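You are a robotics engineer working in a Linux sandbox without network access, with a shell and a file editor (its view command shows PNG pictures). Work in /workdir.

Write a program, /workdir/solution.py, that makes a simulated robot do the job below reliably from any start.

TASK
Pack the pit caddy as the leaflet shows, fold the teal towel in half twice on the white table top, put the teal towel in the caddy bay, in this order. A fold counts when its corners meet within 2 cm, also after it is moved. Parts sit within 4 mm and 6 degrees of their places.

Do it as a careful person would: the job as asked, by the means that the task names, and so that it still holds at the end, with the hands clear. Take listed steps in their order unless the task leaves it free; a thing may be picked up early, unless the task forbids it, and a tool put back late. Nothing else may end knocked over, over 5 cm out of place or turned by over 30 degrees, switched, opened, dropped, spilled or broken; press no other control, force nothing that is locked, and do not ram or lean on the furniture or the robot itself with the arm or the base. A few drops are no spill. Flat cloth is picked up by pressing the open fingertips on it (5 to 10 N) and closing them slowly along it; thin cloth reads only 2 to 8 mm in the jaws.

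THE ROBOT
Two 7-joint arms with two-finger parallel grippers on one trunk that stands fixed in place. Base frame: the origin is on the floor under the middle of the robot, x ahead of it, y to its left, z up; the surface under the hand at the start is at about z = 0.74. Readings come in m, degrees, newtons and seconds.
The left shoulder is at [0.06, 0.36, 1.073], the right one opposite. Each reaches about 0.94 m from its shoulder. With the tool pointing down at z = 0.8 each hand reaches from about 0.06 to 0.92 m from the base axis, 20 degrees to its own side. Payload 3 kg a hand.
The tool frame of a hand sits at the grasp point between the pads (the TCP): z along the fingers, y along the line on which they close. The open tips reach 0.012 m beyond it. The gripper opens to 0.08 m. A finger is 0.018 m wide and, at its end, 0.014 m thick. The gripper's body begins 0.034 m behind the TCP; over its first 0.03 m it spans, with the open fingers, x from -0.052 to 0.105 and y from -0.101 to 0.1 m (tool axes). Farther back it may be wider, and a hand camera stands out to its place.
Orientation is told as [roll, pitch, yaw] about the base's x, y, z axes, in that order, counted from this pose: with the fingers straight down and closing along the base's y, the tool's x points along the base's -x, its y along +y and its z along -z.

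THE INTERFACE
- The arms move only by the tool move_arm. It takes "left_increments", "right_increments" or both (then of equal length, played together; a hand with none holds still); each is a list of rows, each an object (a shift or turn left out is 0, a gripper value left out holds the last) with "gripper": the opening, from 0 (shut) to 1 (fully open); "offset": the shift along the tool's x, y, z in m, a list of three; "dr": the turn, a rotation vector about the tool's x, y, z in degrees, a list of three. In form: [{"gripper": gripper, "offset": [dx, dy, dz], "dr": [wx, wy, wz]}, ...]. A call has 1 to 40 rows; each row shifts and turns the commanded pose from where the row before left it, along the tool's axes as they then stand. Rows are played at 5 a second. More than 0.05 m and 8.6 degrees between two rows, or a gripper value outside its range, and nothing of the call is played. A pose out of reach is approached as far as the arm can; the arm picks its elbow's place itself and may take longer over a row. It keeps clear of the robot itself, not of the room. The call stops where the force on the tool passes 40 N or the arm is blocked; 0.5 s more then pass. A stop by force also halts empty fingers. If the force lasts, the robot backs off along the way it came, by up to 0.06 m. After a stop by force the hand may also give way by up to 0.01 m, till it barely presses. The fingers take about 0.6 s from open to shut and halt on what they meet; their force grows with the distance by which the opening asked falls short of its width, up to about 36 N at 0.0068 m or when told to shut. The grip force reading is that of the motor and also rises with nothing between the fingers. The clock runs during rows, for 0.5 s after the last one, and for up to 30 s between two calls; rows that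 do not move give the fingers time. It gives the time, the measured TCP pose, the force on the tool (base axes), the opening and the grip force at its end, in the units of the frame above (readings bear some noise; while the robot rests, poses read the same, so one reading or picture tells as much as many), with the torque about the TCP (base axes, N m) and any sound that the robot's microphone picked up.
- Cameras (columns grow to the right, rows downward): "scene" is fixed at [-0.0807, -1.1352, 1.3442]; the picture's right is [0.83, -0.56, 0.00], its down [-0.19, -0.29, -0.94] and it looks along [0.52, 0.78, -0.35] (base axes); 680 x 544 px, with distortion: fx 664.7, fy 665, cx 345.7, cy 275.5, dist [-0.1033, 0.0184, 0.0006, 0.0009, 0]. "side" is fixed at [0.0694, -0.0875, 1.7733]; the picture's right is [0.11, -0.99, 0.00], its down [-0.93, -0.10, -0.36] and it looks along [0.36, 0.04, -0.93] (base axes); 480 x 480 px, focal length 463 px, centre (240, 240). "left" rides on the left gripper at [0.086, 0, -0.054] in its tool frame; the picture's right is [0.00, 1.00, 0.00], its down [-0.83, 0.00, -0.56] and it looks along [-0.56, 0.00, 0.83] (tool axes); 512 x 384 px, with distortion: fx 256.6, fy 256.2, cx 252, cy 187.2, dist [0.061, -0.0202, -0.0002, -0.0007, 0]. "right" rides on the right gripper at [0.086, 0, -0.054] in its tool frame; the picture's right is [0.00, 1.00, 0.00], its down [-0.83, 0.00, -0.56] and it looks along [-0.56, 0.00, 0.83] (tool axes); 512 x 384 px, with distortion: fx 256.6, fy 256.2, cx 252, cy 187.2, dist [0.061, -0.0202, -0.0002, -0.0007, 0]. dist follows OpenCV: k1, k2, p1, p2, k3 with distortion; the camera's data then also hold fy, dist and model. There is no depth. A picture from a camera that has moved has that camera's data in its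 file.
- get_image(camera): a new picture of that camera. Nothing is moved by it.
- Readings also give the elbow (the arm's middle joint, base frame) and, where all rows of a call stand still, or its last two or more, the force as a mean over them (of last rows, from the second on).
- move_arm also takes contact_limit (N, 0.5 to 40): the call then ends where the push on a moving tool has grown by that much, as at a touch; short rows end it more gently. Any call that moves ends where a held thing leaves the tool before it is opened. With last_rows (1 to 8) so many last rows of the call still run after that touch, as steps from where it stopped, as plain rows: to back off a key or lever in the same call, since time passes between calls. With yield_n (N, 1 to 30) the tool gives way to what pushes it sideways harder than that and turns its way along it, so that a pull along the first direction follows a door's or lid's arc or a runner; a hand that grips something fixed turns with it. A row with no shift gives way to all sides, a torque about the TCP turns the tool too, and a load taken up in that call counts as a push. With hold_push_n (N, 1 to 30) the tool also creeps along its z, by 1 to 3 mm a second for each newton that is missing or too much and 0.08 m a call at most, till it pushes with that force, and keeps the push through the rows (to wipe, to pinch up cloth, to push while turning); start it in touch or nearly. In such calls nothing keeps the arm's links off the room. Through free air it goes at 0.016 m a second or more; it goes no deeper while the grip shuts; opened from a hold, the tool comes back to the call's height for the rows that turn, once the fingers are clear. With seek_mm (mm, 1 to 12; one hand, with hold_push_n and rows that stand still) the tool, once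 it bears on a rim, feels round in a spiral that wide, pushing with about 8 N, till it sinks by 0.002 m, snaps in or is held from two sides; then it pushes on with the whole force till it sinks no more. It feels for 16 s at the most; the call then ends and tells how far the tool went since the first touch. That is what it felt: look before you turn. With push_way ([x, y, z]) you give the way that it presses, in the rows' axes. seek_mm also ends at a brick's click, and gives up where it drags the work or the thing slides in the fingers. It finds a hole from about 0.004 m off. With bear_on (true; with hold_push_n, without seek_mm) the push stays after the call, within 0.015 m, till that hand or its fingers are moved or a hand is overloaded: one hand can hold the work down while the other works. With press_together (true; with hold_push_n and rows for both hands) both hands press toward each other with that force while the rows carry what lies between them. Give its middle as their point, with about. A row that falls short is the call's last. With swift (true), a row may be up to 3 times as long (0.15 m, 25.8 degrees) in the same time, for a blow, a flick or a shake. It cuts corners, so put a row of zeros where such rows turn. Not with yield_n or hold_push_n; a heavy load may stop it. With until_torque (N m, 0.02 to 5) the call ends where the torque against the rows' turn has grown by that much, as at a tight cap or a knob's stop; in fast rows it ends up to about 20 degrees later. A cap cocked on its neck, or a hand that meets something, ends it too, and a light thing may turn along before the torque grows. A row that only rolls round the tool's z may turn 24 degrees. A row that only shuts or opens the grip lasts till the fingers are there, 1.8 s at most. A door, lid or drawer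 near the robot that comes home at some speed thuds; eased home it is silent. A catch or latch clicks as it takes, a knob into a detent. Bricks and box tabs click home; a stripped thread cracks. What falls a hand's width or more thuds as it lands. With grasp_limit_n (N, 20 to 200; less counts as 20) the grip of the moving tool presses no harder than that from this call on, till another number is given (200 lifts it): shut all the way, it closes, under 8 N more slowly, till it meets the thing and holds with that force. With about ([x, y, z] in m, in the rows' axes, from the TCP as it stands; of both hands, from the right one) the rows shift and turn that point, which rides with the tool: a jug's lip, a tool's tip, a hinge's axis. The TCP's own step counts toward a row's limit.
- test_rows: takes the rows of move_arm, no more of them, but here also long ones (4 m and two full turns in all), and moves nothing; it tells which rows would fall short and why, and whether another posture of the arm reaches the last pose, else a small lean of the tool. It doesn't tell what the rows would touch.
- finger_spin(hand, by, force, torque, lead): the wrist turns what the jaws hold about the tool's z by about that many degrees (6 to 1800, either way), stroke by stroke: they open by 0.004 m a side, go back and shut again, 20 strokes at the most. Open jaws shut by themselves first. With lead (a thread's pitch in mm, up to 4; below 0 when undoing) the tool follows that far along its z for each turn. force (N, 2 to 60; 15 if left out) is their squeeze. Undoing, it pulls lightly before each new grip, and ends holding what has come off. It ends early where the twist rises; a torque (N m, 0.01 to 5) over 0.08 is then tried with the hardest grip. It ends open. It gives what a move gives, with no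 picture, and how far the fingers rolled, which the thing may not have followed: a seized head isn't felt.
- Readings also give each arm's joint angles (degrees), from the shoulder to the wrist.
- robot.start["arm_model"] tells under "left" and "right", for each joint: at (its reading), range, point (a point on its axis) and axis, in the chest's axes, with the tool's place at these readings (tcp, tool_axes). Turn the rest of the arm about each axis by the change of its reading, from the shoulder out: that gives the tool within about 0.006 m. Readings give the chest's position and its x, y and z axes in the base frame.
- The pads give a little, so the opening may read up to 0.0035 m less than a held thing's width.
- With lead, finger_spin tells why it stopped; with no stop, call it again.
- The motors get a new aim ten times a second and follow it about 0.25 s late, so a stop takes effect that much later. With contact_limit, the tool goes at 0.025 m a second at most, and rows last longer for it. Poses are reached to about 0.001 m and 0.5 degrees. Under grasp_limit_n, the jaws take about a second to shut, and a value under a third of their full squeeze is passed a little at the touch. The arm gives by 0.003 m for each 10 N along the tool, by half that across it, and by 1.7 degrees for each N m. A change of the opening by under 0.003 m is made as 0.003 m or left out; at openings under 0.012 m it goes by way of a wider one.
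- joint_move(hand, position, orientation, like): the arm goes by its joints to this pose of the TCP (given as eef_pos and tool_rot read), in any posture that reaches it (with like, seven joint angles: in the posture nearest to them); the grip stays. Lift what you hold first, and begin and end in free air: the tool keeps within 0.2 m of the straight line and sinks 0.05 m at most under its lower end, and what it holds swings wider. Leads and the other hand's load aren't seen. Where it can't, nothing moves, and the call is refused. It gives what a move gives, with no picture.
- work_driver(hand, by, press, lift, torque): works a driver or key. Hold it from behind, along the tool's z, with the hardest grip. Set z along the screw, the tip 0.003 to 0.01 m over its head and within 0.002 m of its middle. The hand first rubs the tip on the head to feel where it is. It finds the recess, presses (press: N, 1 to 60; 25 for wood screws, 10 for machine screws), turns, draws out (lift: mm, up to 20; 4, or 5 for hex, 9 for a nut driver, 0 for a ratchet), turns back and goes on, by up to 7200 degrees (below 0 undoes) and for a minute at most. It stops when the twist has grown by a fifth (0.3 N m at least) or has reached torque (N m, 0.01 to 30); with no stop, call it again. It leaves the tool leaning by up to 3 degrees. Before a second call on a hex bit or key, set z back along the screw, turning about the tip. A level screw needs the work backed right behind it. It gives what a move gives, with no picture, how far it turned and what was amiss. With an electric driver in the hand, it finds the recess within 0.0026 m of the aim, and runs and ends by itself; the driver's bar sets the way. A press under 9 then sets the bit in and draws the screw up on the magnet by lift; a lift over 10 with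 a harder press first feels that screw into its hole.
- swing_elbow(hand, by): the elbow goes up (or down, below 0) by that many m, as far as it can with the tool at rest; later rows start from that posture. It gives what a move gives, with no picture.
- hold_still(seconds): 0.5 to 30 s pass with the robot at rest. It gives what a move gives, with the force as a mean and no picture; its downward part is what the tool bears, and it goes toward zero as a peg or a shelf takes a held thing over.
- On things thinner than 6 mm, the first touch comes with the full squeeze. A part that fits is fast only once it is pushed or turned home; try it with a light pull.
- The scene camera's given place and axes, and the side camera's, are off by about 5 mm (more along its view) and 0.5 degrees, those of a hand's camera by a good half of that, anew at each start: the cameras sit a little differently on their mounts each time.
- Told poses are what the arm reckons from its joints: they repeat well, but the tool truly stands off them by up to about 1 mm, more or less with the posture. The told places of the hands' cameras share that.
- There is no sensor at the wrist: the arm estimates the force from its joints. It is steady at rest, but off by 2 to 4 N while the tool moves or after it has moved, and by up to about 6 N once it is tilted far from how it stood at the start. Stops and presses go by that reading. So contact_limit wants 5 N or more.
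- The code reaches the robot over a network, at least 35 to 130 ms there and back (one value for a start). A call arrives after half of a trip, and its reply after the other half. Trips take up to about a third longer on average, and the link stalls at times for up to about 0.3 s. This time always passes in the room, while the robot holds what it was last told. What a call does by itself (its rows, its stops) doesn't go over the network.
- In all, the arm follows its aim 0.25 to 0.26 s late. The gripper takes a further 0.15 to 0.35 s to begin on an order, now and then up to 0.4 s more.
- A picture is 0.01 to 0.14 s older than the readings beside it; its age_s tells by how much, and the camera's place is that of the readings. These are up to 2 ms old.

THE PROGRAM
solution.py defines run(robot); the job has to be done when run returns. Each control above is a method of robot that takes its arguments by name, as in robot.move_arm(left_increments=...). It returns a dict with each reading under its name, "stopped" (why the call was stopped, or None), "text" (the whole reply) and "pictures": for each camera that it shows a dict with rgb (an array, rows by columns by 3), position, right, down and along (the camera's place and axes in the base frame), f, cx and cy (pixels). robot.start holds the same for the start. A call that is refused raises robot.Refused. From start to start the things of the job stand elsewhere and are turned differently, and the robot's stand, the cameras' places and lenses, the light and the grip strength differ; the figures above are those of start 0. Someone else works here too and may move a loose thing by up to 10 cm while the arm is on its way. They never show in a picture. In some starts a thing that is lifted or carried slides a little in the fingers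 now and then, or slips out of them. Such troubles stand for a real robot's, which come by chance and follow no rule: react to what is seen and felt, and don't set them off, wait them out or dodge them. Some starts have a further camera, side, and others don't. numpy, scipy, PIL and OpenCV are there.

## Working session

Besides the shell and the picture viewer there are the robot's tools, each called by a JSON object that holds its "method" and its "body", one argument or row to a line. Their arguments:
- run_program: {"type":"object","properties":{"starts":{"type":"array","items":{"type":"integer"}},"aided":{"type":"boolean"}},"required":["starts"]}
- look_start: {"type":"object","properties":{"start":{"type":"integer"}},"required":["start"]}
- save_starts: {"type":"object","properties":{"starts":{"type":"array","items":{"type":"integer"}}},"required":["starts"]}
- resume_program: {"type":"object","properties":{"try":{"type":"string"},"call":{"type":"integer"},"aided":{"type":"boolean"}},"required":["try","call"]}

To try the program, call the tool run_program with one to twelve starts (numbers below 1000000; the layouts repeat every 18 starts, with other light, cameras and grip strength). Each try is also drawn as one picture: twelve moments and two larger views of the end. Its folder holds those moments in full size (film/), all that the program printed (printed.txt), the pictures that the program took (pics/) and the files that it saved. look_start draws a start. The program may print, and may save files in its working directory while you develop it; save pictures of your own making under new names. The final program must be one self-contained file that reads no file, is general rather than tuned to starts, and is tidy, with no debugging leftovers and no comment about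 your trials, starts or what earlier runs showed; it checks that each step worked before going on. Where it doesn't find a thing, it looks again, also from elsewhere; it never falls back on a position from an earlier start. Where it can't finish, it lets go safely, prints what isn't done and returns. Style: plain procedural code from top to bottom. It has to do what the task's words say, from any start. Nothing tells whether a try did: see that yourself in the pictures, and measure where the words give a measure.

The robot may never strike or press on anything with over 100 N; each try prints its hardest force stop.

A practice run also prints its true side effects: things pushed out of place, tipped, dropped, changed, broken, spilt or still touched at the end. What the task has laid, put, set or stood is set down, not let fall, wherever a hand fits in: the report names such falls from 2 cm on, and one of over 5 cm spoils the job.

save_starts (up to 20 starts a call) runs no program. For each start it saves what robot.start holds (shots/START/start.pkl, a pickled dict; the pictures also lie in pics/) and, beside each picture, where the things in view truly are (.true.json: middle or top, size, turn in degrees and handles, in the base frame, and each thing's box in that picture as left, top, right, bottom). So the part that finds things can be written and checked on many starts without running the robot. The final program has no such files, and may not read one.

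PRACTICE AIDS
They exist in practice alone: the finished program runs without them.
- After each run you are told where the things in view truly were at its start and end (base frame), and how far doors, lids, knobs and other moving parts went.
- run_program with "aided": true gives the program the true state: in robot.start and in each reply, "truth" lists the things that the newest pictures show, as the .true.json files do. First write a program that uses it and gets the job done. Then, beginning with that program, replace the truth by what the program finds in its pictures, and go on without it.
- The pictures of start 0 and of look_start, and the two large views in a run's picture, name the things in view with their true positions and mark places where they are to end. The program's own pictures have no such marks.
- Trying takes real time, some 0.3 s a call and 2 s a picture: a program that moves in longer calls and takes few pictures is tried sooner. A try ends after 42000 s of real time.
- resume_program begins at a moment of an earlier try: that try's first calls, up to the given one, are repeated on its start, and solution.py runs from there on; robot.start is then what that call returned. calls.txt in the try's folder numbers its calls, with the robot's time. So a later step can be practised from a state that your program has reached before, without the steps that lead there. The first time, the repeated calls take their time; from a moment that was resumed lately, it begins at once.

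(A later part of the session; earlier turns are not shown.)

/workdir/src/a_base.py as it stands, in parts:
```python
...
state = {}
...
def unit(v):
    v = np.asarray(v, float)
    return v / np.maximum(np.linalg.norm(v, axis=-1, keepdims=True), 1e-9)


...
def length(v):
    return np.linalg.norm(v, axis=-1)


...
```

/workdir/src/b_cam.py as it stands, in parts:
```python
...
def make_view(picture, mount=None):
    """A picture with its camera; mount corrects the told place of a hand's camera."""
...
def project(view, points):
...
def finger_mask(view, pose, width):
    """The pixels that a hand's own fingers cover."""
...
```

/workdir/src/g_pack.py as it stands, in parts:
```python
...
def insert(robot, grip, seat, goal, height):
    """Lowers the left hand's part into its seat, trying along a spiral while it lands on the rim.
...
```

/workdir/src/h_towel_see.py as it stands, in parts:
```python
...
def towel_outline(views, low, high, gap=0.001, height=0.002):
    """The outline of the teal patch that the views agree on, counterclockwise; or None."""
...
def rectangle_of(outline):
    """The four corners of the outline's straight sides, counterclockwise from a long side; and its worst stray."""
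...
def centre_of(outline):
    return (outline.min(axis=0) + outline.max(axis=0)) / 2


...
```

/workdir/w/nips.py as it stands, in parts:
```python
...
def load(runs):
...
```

```bash
cd /workdir && sed -n 1,196p src/j_fold.py
```

```text
# ---------------------------------------------------------------- folding the towel
# Each fold is made by lifting the towel along its fold line, so that the halves hang side by side,
# and sweeping it down on the table with the fold leading.

# The towel after each fold: its size along the fold and across it, and how rough its corners may be.
STRIP, STRIP_ROUGHNESS = (TOWEL_LONG + 0.003, TOWEL_SHORT / 2), 0.0172
PACKET, PACKET_ROUGHNESS = (TOWEL_SHORT / 2 + 0.002, TOWEL_LONG / 2 + 0.007), 0.0127
LOOP_OPENING, LOOP_OUT, LOOP_PITCH, LOOP_TURN, LOOP_LIFT = 0.045, 0.004, -15, 18, 0.095
RIDGE_REACH, RIDGE_TIPS, RIDGE_PITCH, RIDGE_SLOPE = 0.108, 0.042, -40, 22
GATE = np.array([BAY[0], -CADDY_HALF[1] - 0.065])
SCOOP_OPENING, SCOOP_ROLLS, DRAW_LIFT = 0.03, (7, 4.5), 0.147
MOST_SECONDS = 5400


def sweep_course(hang, end, drag=0.0):
    """The course for laying a fold; dragging it on at half its height unrolls the ends."""
    return np.array([[0, hang + 0.025], [0.8 * hang, 0.72 * hang], [0.95 * hang + drag, 0.58 * hang],
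                     [1.45 * hang + drag, end + 0.01], [1.45 * hang + drag + 0.02, end]])


def ridge_ways(first, loop, outward):
    """The poses for the second fold: one hand pinches the loop and lifts it, the other takes the ridge that rises."""
    second, out = OTHER[first], np.concatenate([outward, np.zeros(outward.shape[:-1] + (4,))], -1)
    pinch = fingertips_down(loop + LOOP_OUT * outward, wrist_yaw(first, loop, heading(-outward))[0], LOOP_PITCH)
    take = raised(fingertips_down(loop - RIDGE_REACH * outward,
                                  wrist_yaw(second, loop, heading(outward))[0], RIDGE_PITCH), RIDGE_TIPS)
    lifted = pinch + [0, 0, LOOP_LIFT, 0, LOOP_TURN, 0]
    waiting, coming = take + [0, 0, 0.06, 0, 14, 0] - 0.07 * out, take + [0, 0, 0.04, 0, 7, 0] - 0.04 * out
    return {first: np.stack([pinch, lifted, lifted], -2), second: np.stack([waiting, coming, take], -2)}


def ridge_effort(first, loop, outward):
    """How hard the second fold is; a wrist that is nearly straight at the ridge may flip over as it rises."""
    second, ways = OTHER[first], ridge_ways(first, loop, outward)
    crossed = np.maximum(-SIDE[first] * outward[..., 1] - 0.35, 0)
    tight = 0.39 * cramped(first, loop) + 0.8 * cramped(second, loop - RIDGE_REACH * outward)
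    straight = 0.25 * ramp(wrist_posture(second, ways[second][..., 2, :])[1], 34, 25)
    return np.max([effort(ways), 0.6 + tight, 0.6 + straight], axis=0) + 10 * crossed


def strip_lays(pitches, spacing, lead):
    """The ways of laying the first fold, with this lead if it can be, rated also by how well the second can follow."""
    lays, things = [], cKDTree(obstacles())
    for drag, cost in ((0.065, 0.0), (0.03, 0.3), (0.0, 0.7)):
        course = sweep_course(TOWEL_SHORT / 2 - 0.02, 0.012, drag)
        frames, costs = free_frames(np.arange(-60, 61, 10), [-1, 1], course[-1, 0] - 0.03, TOWEL_LONG + 0.02)
        if len(frames):
            loops = frames[:, :2] + 0.015 * travel(frames)
            later = np.min([ridge_effort(hand, loops, travel(frames)) for hand in HANDS], axis=0)
            around = frames[:, None, :2] + np.array([[-0.28], [-0.2], [0.12]]) * travel(frames)[:, None]
            crowded = things.query(np.insert(around, 2, state["table"] + 0.1, axis=2))[0].min(axis=1) < 0.05
            costs += cost + 2 * np.maximum(later, 0.6) + 2 * (later > 1) + crowded + 1.5 * (frames[:, 3] != lead)
            lays += rate_lays(frames, costs, HANDS, spacing, course, [[pitches[hand]] for hand in HANDS])
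    return lays


def fold_along(robot, first, second):
    """Folds the spread towel along its length, given the ends of a flat long hem; False if the arms can't.

    The half with that hem goes underneath, where it can't be checked later.
    """
    inward, cloud = left_of(unit(second - first)), obstacles()
    ends = dict(zip(HANDS, sorted((first, second), key=lambda end: -end[1])))
    middles = {hand: ends[hand] + (TOWEL_SHORT / 2 - 0.002) * inward for hand in HANDS}
    across = unit(ends["left"] - ends["right"])
    lead = np.sign(inward @ left_of(across))

    def pose_at(hand, edge):
        spot = edge - SIDE[hand] * across * 0.012
        return fingertips_down(spot, wrist_yaw(hand, spot, heading(across) - 90 - 90 * SIDE[hand])[0], pitches[hand])

    options = []
    for pitches in (dict(zip(HANDS, pair)) for pair in sorted(product(NIP_PITCHES + (24,), repeat=2), key=max)):
        options.append((pitches, {hand: pose_at(hand, middles[hand]) for hand in HANDS}))
    for pitches, poses in sorted(options, key=lambda option: max(effort(approach(option[1])), 0.75)):
        if (all(can_nip(*item) for item in poses.items()) and free_hands(poses.values(), cloud)
                and strip_lays(pitches, TOWEL_LONG - 0.04, lead) and can_approach(robot, poses)):
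            break
    else:
        return False
    if move(robot, approach(poses), opening=NIP_OPENING):
        return True
    for hand in HANDS:
        view, outward = look(robot, hand), SIDE[hand] * across
        edge, base = edge_near(view, middles[hand], outward), edge_near(view, ends[hand] - 0.03 * outward, -inward)
        if edge is None:
            return False
        poses[hand] = pose_at(hand, edge if base is None else edge + 0.7 * inward * ((base - ends[hand]) @ inward))
    nip(robot, poses)
    missed = {hand: pose for hand, pose in poses.items() if not has_cloth(hand)}
    leave_cloth(robot, list(missed), NIP_OPENING)
    if take_cloth(robot, missed, []) and lift(robot, HANDS, 0.185):
        spacing = pull_taut(robot, TOWEL_LONG)
        ways = all(map(has_cloth, HANDS)) and reach_lay(robot, strip_lays(pitches, spacing, lead))
        if ways and not move(robot, ways, step=0.014):
            leave_cloth(robot, HANDS)
            state.update(folds=1, towel=state["towel"] - 0.05 * state["way"])
            return True
    give_up(robot)
    return True


def neat_strip(views, outline):
    """The middle and the outward way of the strip's folded side; None unless its corners meet at both ends."""
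    corners = rectangle_of(outline)[0]
    if all(roughness(views, outline, tip) < STRIP_ROUGHNESS for tip in corners[np.argsort(corners @ state["way"])[:2]]):
        return loop_of(outline, state["way"], *STRIP)
    return None


def packet_lays(pitches, spacing):
    """The ways of laying the second fold so that it points at the end of the caddy's bay."""
    course = sweep_course(TOWEL_LONG / 2 - 0.022, 0.014)
    before, aside, askew, lead = lattice(span(0.07, 0.19, 0.02), span(-0.04, 0.1, 0.02), span(-30, 30, 10), [-1, 1]).T
    way = direction(state["caddy"][2] + 90 + askew)
    ends = in_caddy(GATE)[:2] - way * before[:, None] - left_of(way) * aside[:, None]
    frames = np.c_[ends, heading(way * lead[:, None]), lead]
    rim = lattice(np.linspace(-course[-1, 0], 0, 4), [-0.08, 0.08])
    room = room_at(ends[:, None] + way[:, None] * rim[:, :1] + left_of(way)[:, None] * rim[:, 1:]).min(axis=1)
    swing = np.abs(frames[:, 2] + 90 - heading(state["aim"]["left"] - state["aim"]["right"]) % 360)
    costs = 0.006 * abs(askew) + 0.5 * abs(aside) / before + 0.001 * abs(wrap(swing)) + 3 * abs(before - 0.12)
    fit = (room > 0.01) & (np.abs(frames[:, 2]) < 115) & (np.abs(aside) < 0.6 * before)
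    return rate_lays(frames[fit], costs[fit], HANDS, spacing, course, pitches, apart=0.04)


def pinch_loop(robot, hand, loop, outward):
    """Pinches both layers of the strip at its fold, reaching a little farther in after each miss."""
    for deeper in (0.0, 0.003, 0.006):
        if nip(robot, {hand: ridge_ways(hand, loop - deeper * outward, outward)[hand][0]}) and has_cloth(hand, 3):
            return True
        leave_cloth(robot, [hand], LOOP_OPENING)
    return False


def level_ridge(robot, first, outward):
    """Lifts the fold line and brings it level, on a way on which no wrist flips over."""
    second, aims = OTHER[first], state["aim"]
    pivot, pose = (raised(aims[hand], 0.135) for hand in (first, second))
    tilt = Rotation.from_rotvec(np.r_[left_of(outward), 0] * RIDGE_SLOPE, degrees=True)
    level = {first: np.r_[pivot[:4], -16, pivot[5]],
             second: np.r_[pivot[:3] + tilt.apply(pose[:3] - pivot[:3]), 0, -20, pose[5]]}
    for straight_up in (0.01, 0.07, 0.04, 0.1, 0.15, 0.135):
        ways = {hand: [raised(aims[hand], straight_up), level[hand]] for hand in HANDS}
        if in_reach(robot, {hand: ways[hand] + [raised(level[hand], 0.04)] for hand in HANDS}, step=0.015):
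            break
    return move(robot, ways, step=0.015) in (None, "out of reach")


def take_ridge(robot, first, loop, outward):
    """Gets hold of the strip's fold line with both hands and lifts it; False if a hand misses."""
    second, ways = OTHER[first], ridge_ways(first, loop, outward)
    if not pinch_loop(robot, first, loop, outward):
        return False
    if go(robot, first, ways[first][1], step=0.01):
        note(robot.swing_elbow(hand=first, by=0.2))
        if go(robot, first, ways[first][1], step=0.01):
            return False
    if go(robot, second, *ways[second][1:], step=0.025, opening=0.08):
        return False
    note(robot.move_arm(**{second + "_increments": [{"gripper": part} for part in (0.7, 0.45, 0.2, 0.0)]}))
    return has_cloth(second, 4) and level_ridge(robot, first, outward)


def fold_across(robot, loop, outward):
    """Folds the strip in half, given the middle of its folded side; False if the arms can't."""
    cloud = obstacles()
    for first in sorted(HANDS, key=lambda hand: ridge_effort(hand, loop, outward)):
        ways = ridge_ways(first, loop, outward)
        lead_in = approach({hand: raised(way[0], 0 if hand == first else -0.1) for hand, way in ways.items()}, 0.17)
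        if (ridge_effort(first, loop, outward) < 1.15 and effort(lead_in) < 1.15
                and all(free_hands([*lead_in[hand], *ways[hand]], cloud, 0.08) for hand in HANDS)
                and in_reach(robot, {hand: [*lead_in[hand], *raised(ways[hand], 0.003)] for hand in HANDS})):
            break
    else:
        return False
    if move(robot, lead_in, opening=LOOP_OPENING):
        return True
    note(robot.swing_elbow(hand=OTHER[first], by=0.2))
    seen = edge_near(look(robot, first), loop, outward)
    if seen is None:
        return False
    if take_ridge(robot, first, seen, outward) and all(map(has_cloth, HANDS)):
        aims = state["aim"]
        lays = packet_lays([[aims[hand][4], -25] for hand in HANDS], length((aims["left"] - aims["right"])[:2]))
        ways = reach_lay(robot, lays)
        if ways and not move(robot, ways, step=0.014):
            leave_cloth(robot, HANDS)
            hems = np.sign(left_of(state["way"]) @ (aims[OTHER[first]] - aims[first])[:2])
            state.update(folds=2, towel=state["towel"] - 0.08 * state["way"], hems=hems)
            return True
    give_up(robot)
    return True
```

```bash
cd /workdir && sed -n '266,400p' src/h_towel_see.py; sed -n 1,135p src/i_towel.py; cat runs/107_start133/pics/976_left.json; sed -n '/^def make_view/,/^def project/p;/^def look(/,/^def [a-km-z]/p' src/b_cam.py
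```

```text
        for hand in HANDS[::-1] * 2:
            go(robot, hand, ways[hand][1], step=0.02)
    for hand in HANDS:
        note(robot.swing_elbow(hand=hand, by=0.2))
    unwind(robot)


def see_towel(robot):
    """Looks at the towel from two sides; returns the views and its outline."""
    def vantage():
        return np.clip(state["towel"], [0.45, -0.4], [0.6, 0.15])

    for _ in range(3):
        stand_back(robot)
        x, y = vantage()
        poses = {hand: roomy(hand, [x - 0.09 * side, y + 0.145 * side, state["table"] + 0.36, 0, -3, -90 * side])
                 for hand, side in SIDE.items()}
        if move(robot, abreast(poses), opening=0.08):
            park(robot)
        views = [look(robot, hand) for hand in HANDS]
        outline = towel_outline(views, *work_area())
        if outline is None:
            chart_table(robot)
            continue
        state["towel"] = centre_of(outline)
        if abs(vantage()[1] - y) < max(0.26 - np.ptp(outline[:, 1]) / 2, 0.035):
            break
    if outline is None:
        raise Unfinished("the towel was not found, so it is not folded and not in the bay")
    return views, outline


# ---------------------------------------------------------------- handling the towel

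NIP_OPENING, NIP_PUSH, FINGERTIP = 0.045, 5.5, np.array([0.018, 0.014, 0.012])
FLAP = 0.038  # A hem is scooped up with one fingertip beside it and the other one this far in.
NIP_PITCHES = (-15, 12)
STROKE_ROLL = 1.2  # A stroking hand leans by this much, so that its outer finger only skims the cloth.
MOST_ASKEW = 105  # The line between the hands may turn this far before the arms cross.


def fingertips_down(spot, yaw, pitch):
    """The poses at which the lowest line of the fingertips lies on the table, midway over the spot."""
    spot, yaw, pitch = np.asarray(spot, float), np.asarray(yaw, float), np.asarray(pitch, float)
    edge, (cos, sin) = np.sign(pitch) * FINGERTIP[0] / 2, np.moveaxis(direction(pitch), -1, 0)
    place = spot - direction(yaw) * (edge * cos - FINGERTIP[2] * sin)[..., None]
    height = state["table"] + FINGERTIP[2] * cos + edge * sin
    return np.stack(np.broadcast_arrays(place[..., 0], place[..., 1], height, 0.0, pitch, yaw), -1)


def abreast(goals, starts=None):
    """Ways to the goals on which two hands swing round each other, so that neither crosses the other's place."""
    ways = {hand: segment((starts or state["aim"])[hand], goal, 5) for hand, goal in goals.items()}
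    if len(goals) == 2:
        middles, gaps = (ways["left"] + ways["right"])[:, :2] / 2, (ways["left"] - ways["right"])[[0, -1], :2]
        halves = direction(90 + segment(*wrap(heading(gaps) - 90), 5)) * segment(*length(gaps), 5)[:, None] / 2
        for hand in goals:
            ways[hand][:, :2] = middles + SIDE[hand] * halves
    return {hand: way[1:] for hand, way in ways.items()}


def corner_nips(hand, corner, facing):
    """Poses for pinching a corner, with the hand facing about that way.

    A flat corner is scooped up from outside. Where the cloth lies in folds, the fingers close across
    the tip, so that they catch nothing else.
    """
    if corner["flat"]:
        closings = heading(corner["inward"]) + np.array([-44, 0, 44]) * (1 if corner["square"] else 0.6)
        spots = corner["tip"] + 0.017 * corner["inward"] + direction(closings) * (FLAP - NIP_OPENING / 2 - 0.012)
    else:
        closings = heading(corner["inward"]) + np.array([65, 90, 115])
        spots = np.tile(corner["tip"] + 0.026 * corner["inward"], (3, 1))
    yaws = wrist_yaw(hand, spots, facing + wrap(closings - 90 - facing, 180))[0]
    return np.vstack([fingertips_down(spots, yaws, pitch) for pitch in NIP_PITCHES])


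def cramped(hand, spots):
    """From 0 to 1, how near these spots are to the shoulder, where the arm presses less gently."""
    return ramp(length(spots[..., :2] - SHOULDERS[hand][:2]), 0.53, 0.35)


def can_nip(hand, pose):
    return pose[0] > state["front"] + 0.03 and length(pose[:2] - SHOULDERS[hand][:2]) > 0.34


def make_way(robot, hands):
    """Takes the other hand to its resting place if only one is to work."""
    if len(hands) == 1:
        hop(robot, {OTHER[hand]: rest_pose(OTHER[hand]) for hand in hands}, opening=0.08)


def free_hands(poses, cloud, opening=NIP_OPENING, margin=0.012):
    return all(clearance(raised(pose, 0.003), opening, cloud) > margin for pose in poses)


def nip(robot, poses, inward=None):
    """Presses the open fingertips on the cloth, pinches it up and takes them off the table.

    Given the way from a hem into the cloth, the inner finger stays put and the outer one goes the whole way.
    """
    def rise(by):
        move(robot, {hand: [raised(state["aim"][hand], by)] for hand in poses})

    def rows(hand):
        width = state["width"][hand]
        count = int(np.ceil(width / 0.005 - 0.1))
        slide = 0 if inward is None else np.sign(tool_axes(poses[hand])[:2, 1] @ inward) * width / count / 2
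        closing = [{"gripper": float(opening / 0.08), "offset": [0, float(slide), 0]}
                   for opening in np.linspace(width, 0, count + 1)[1:]]
        return [{}] * 3 + closing + [{}]

    if move(robot, {hand: [raised(pose, 0.03)] for hand, pose in poses.items()}, step=0.03):
        return False
    trust_readings(*poses)
    if move(robot, {hand: [raised(pose, 0.005)] for hand, pose in poses.items()}, contact_limit=8) == "out of reach":
        return False
    down = unit(sum(-UP @ tool_axes(pose) for pose in poses.values()))
    reply = robot.move_arm(**{hand + "_increments": rows(hand) for hand in poses},
                           hold_push_n=NIP_PUSH, push_way=down.tolist(), grasp_limit_n=200)
    note(reply, exact=poses)
    if reply["stopped"]:
        rise(0.002)
        note(robot.move_arm(**{hand + "_increments": [{"gripper": 0.0}] for hand in poses}))
    rise(0.006)
    return all(map(has_cloth, poses))


def has_cloth(hand, layers=1):
    """Whether at least so many layers of cloth lie between the fingers."""
    return {1: 0.0007, 3: 0.00255, 4: 0.003}[layers] < state["width"][hand] < 0.03


def leave_cloth(robot, hands, opening=0.06):
    if hands:
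        note(robot.move_arm(**{hand + "_increments": [{"gripper": opening / 0.08}] for hand in hands}))
        move(robot, {hand: [raised(state["aim"][hand], 0.06)] for hand in hands}, step=0.02)


def take_cloth(robot, poses, scoops):
    """Pinches the cloth with each hand at its pose; lets go again unless all of them get hold of it.

    A scooped hem that reads thick is only wedged between the fingers, and is taken anew.
    """
    for hand, pose in poses.items():
        for thickest in (0.007 if hand in scoops else 1, 1, 1):
            if nip(robot, {hand: pose}) and state["width"][hand] < thickest:
                break
            leave_cloth(robot, [hand], NIP_OPENING)
        else:
            leave_cloth(robot, list(poses))
            return False
    return True


def pair_merit(outline, first, second):
    """How much it promises to lift the towel by these two points of its outline.

    The ends of a side are best, those of a long one once the towel is fairly open. The ends of a
    diagonal lead nowhere, and neither does the same span over and over, unless it is a whole long side.
    """
    gap = length(second - first)
    beside = (outline - first) @ left_of(unit(second - first))
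    is_side = ramp(min(beside.max(), -beside.min()), 0.06, 0.015) * ramp(gap, 0.42, 0.395)
    diagonal = ramp(gap / length(outline[::5, None] - outline[::5]).max(), 0.85, 1)
{"position": [0.4726, 0.0428, 1.1483], "right": [1.0, -0.005, 0.0024], "down": [-0.0054, -0.7923, 0.6101], "along": [-0.0012, -0.6101, -0.7923], "f": 256.6, "cx": 252.0, "cy": 187.2, "fy": 256.2, "dist": [0.061, -0.0202, -0.0002, -0.0007, 0], "model": "radial", "age_s": 0.045}def make_view(picture, mount=None):
    """A picture with its camera; mount corrects the told place of a hand's camera."""
    axes = unit([picture["right"], picture["down"], picture["along"]])
    view = {"at": np.array(picture["position"], float), "axes": axes, "raw": picture["rgb"],
            "focal": np.array([picture["f"], picture.get("fy", picture["f"])], float),
            "centre": np.array([picture["cx"], picture["cy"]], float),
            "dist": np.array(picture.get("dist", np.zeros(5)), float), "maps": {}}
    if mount is not None:
        view.update(remounted(view, mount))
    rgb = picture["rgb"].astype(np.float32)
    some = rgb[::4, ::4].reshape(-1, 3)
    pale = some[np.ptp(some, axis=1) < 0.36 * some.max(axis=1)]
    pale = pale[pale.sum(axis=1) >= np.percentile(pale.sum(axis=1), 50)]
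    view["rgb"] = rgb / np.maximum(np.median(pale, axis=0), 1.0)
    return view


def remounted(view, mount):
    """The camera shifted and turned along its own axes."""
    twist = Rotation.from_rotvec(mount[3:], degrees=True).as_matrix()
    return {**view, "at": view["at"] + mount[:3] @ view["axes"], "axes": twist.T @ view["axes"]}


def project(view, points):
def look(robot, hand):
    """A new view from a hand's camera."""
    view = make_view(robot.get_image(camera=hand)["pictures"][hand], state["mount"].get(hand))
    view["pose"] = state["pose"][hand].copy()
    view["hidden"] = finger_mask(view, view["pose"], state["width"][hand])
    return view
```

```bash
cd /workdir/w && nproc && cat > pl.py <<'E'
# plain-run analysis
import sys,json,glob,re,cv2,numpy as np
sys.path.insert(0,'/workdir'); import solution as S
np.set_printoptions(suppress=True,precision=3,linewidth=200)
S.state.update(table=.74,way=np.zeros(2),folds=0)
def calls(run): return {int(l.split()[0]):(float(l.split()[1]),l.split()[3]) for l in open('/workdir/runs/%s/calls.txt'%run)}
def view(run,n,hand,mount=None):
    b='/workdir/runs/%s/pics/%03d_%s'%(run,n,hand); p=json.load(open(b+'.json')); p['rgb']=cv2.imread(b+'.png')[:,:,::-1].copy()
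    v=S.make_view(p,mount)
    A=np.array([[0,1,0],[-.83,0,-.56],[-.56,0,.83]]); A=S.unit(A); T=S.make_view(p)['axes'].T@A
    tcp=np.array(p['position'])-T@[.086,0,-.054]
    e=S.Rotation.from_matrix(T@np.diag([-1,1,-1])).as_euler('xyz',degrees=True)
    v['pose']=np.r_[tcp,e]; v['hidden']=S.finger_mask(v,v['pose'],.08); v['n']=n
    return v
def sees(run):
    c=calls(run); out=[]
    have={(int(m[1]),m[2]) for m in (re.search(r'(\d+)_(left|right).png',f) for f in glob.glob('/workdir/runs/%s/pics/*.png'%run)) if m}
    for n,h in sorted(have):
        if h=='left' and n>20:
            sw=[k for k in range(n-8,n) if c[k][1]=='swing_elbow' and c[k-1][1]=='swing_elbow' and all(c[j][1]!='get_image' for j in range(k,n))]
            if sw: out.append((n,c[n][0],'T' if (n+1,'right') in have else 'P'))
    return out
def plane_img(v, lo, hi, res=.001):
    P = np.stack(np.broadcast_arrays(np.arange(hi[0], lo[0], -res)[:, None], np.arange(hi[1], lo[1], -res)[None], .742), -1)
    uv = S.project(v, P).astype(np.float32)
    return np.uint8(255 * np.clip(cv2.remap(v["rgb"], uv[..., 0], uv[..., 1], cv2.INTER_CUBIC)[:, :, ::-1] * .7, 0, 1) ** .7).copy()
def one(a):
    run,(n,t,k)=a
    vs=[view(run,n,'left')]+([view(run,n+1,'right')] if k=='T' else [])
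    o=S.towel_outline(vs,np.array([.15,-.6]),np.array([.95,.65]))
    if o is None: return np.zeros((200,200,3),np.uint8),None
    mid=S.centre_of(o); im=plane_img(min(vs,key=lambda v:S.length(v['at'][:2]-mid)),mid-.26,mid+.26,.0013)
    im=cv2.resize(im,(200,200),interpolation=cv2.INTER_AREA)
    c,st=S.rectangle_of(o); L=S.length(np.roll(c,-1,0)-c)*1000
    cv2.putText(im,'%s %d %ds'%(k,n,t),(3,12),0,.42,(0,0,220),1)
    cv2.putText(im,'%d %d %d %d ~%d'%(*L,st*1000),(3,195),0,.4,(200,0,0),1)
    return im,o
if __name__=='__main__':
    from multiprocessing import Pool
    import pickle
    for s in sys.argv[1:]:
        run=s.replace('_','_start'); ss=sees(run)
        with Pool() as p: r=p.map(one,[(run,x) for x in ss])
        ims=[x[0] for x in r]; pickle.dump((ss,r),open('pl_%s.pkl'%s,'wb'))
        while len(ims)%10: ims.append(ims[0]*0)
        cv2.imwrite('m_%s.png'%s,np.vstack([np.hstack(ims[i:i+10]) for i in range(0,len(ims),10)])); print(s,len(ss))
E
time python3 pl.py 107_133 107_134 107_126 107_128 107_130 107_131 107_132 107_129 107_137
```

```text
2Traceback (most recent call last):
  File "/workdir/w/pl.py", line 42, in <module>
    run=s.replace('_','_start'); ss=sees(run)
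                                    ~~~~^^^^^
  File "/workdir/w/pl.py", line 20, in sees
    sw=[k for k in range(n-8,n) if c[k][1]=='swing_elbow' and c[k-1][1]=='swing_elbow' and all(c[j][1]!='get_image' for j in range(k,n))]
                                   ~^^^
KeyError: 2977

real	0m0.511s
user	0m0.539s
sys	0m0.062s
```

```bash
cd /workdir/w && tail -25 ../runs/107_start133/calls.txt; ls ../runs/107_start133/pics | sort -n | tail -6;  awk '{print $4}' ../runs/107_start133/calls.txt | sort | uniq -c; ls ../runs/107_start133/pics | sort -n | grep png | head -20 | tr '\n' ' '; grep get_image ../runs/107_start133/calls.txt | head -20 | cut -d' ' -f1 | tr '\n' ' '
```

```text
2937 5396.2 s test_rows
2938 5398.8 s move_arm
2939 5400.6 s move_arm
2940 5401.8 s move_arm
2941 5403.3 s move_arm
2942 5407.3 s move_arm
2943 5408.1 s move_arm
2944 5409.5 s move_arm
2945 5411.1 s move_arm
2946 5414.7 s move_arm
2947 5415.5 s move_arm
2948 5418.3 s move_arm
2949 5421.6 s move_arm
2950 5422.6 s move_arm
2951 5424.4 s move_arm
2952 5425.2 s move_arm
2953 5426.1 s test_rows
2954 5428.7 s move_arm
2955 5431.1 s move_arm
2956 5437.7 s move_arm
2957 5439.1 s move_arm
2958 5440.5 s move_arm
2959 5443.1 s move_arm
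2960 5445.8 s move_arm
2961 5447.6 s move_arm
2992_right.json
2992_right.png
3020_left.json
3020_left.png
3021_right.json
3021_right.png
    313 get_image
      5 joint_move
   2223 move_arm
    205 swing_elbow
    215 test_rows
000_left.png 000_right.png 000_scene.png 000_side.png 002_left.png 003_left.png 004_right.png 005_right.png 008_left.png 010_left.png 013_right.png 022_left.png 024_left.png 028_left.png 034_left.png 036_left.png 043_left.png 047_left.png 050_right.png 057_left.png 2 3 4 5 7 9 11 18 20 23 28 30 36 39 41 47 49 52 57 59 
```

```bash
cd /workdir/w && python3 - <<'E'
s=open('pl.py').read()
s=s.replace("def view(run,n,hand,mount=None):\n    b='/workdir/runs/%s/pics/%03d_%s'%(run,n,hand);","""import functools
@functools.cache
def files(run):
    fs=sorted((int(m[1]),m[2]) for m in (re.search(r'(\\d+)_(left|right).png',f) for f in glob.glob('/workdir/runs/%s/pics/*.png'%run)) if m and int(m[1]))
    return dict(zip([n for n,c in calls(run).items() if c[1]=='get_image'],fs))
def view(run,n,hand=None,mount=None):
    b='/workdir/runs/%s/pics/%03d_%s'%(run,*files(run)[n]);""")
i=s.index("    have={"); j=s.index("\n",i)
s=s[:i]+"    have={(n,f[1]) for n,f in files(run).items()}"+s[j:]
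open('pl.py','w').write(s)
E
time python3 pl.py 107_133 107_134 107_126 107_128 107_130 107_131 107_132 107_129 107_137
```

```text
107_133 91
107_134 91
107_126 88
107_128 67
107_130 56
107_131 43
107_132 26
107_129 28
107_137 16
real	1m58.832s
user	3m36.916s
sys	0m13.162s
```

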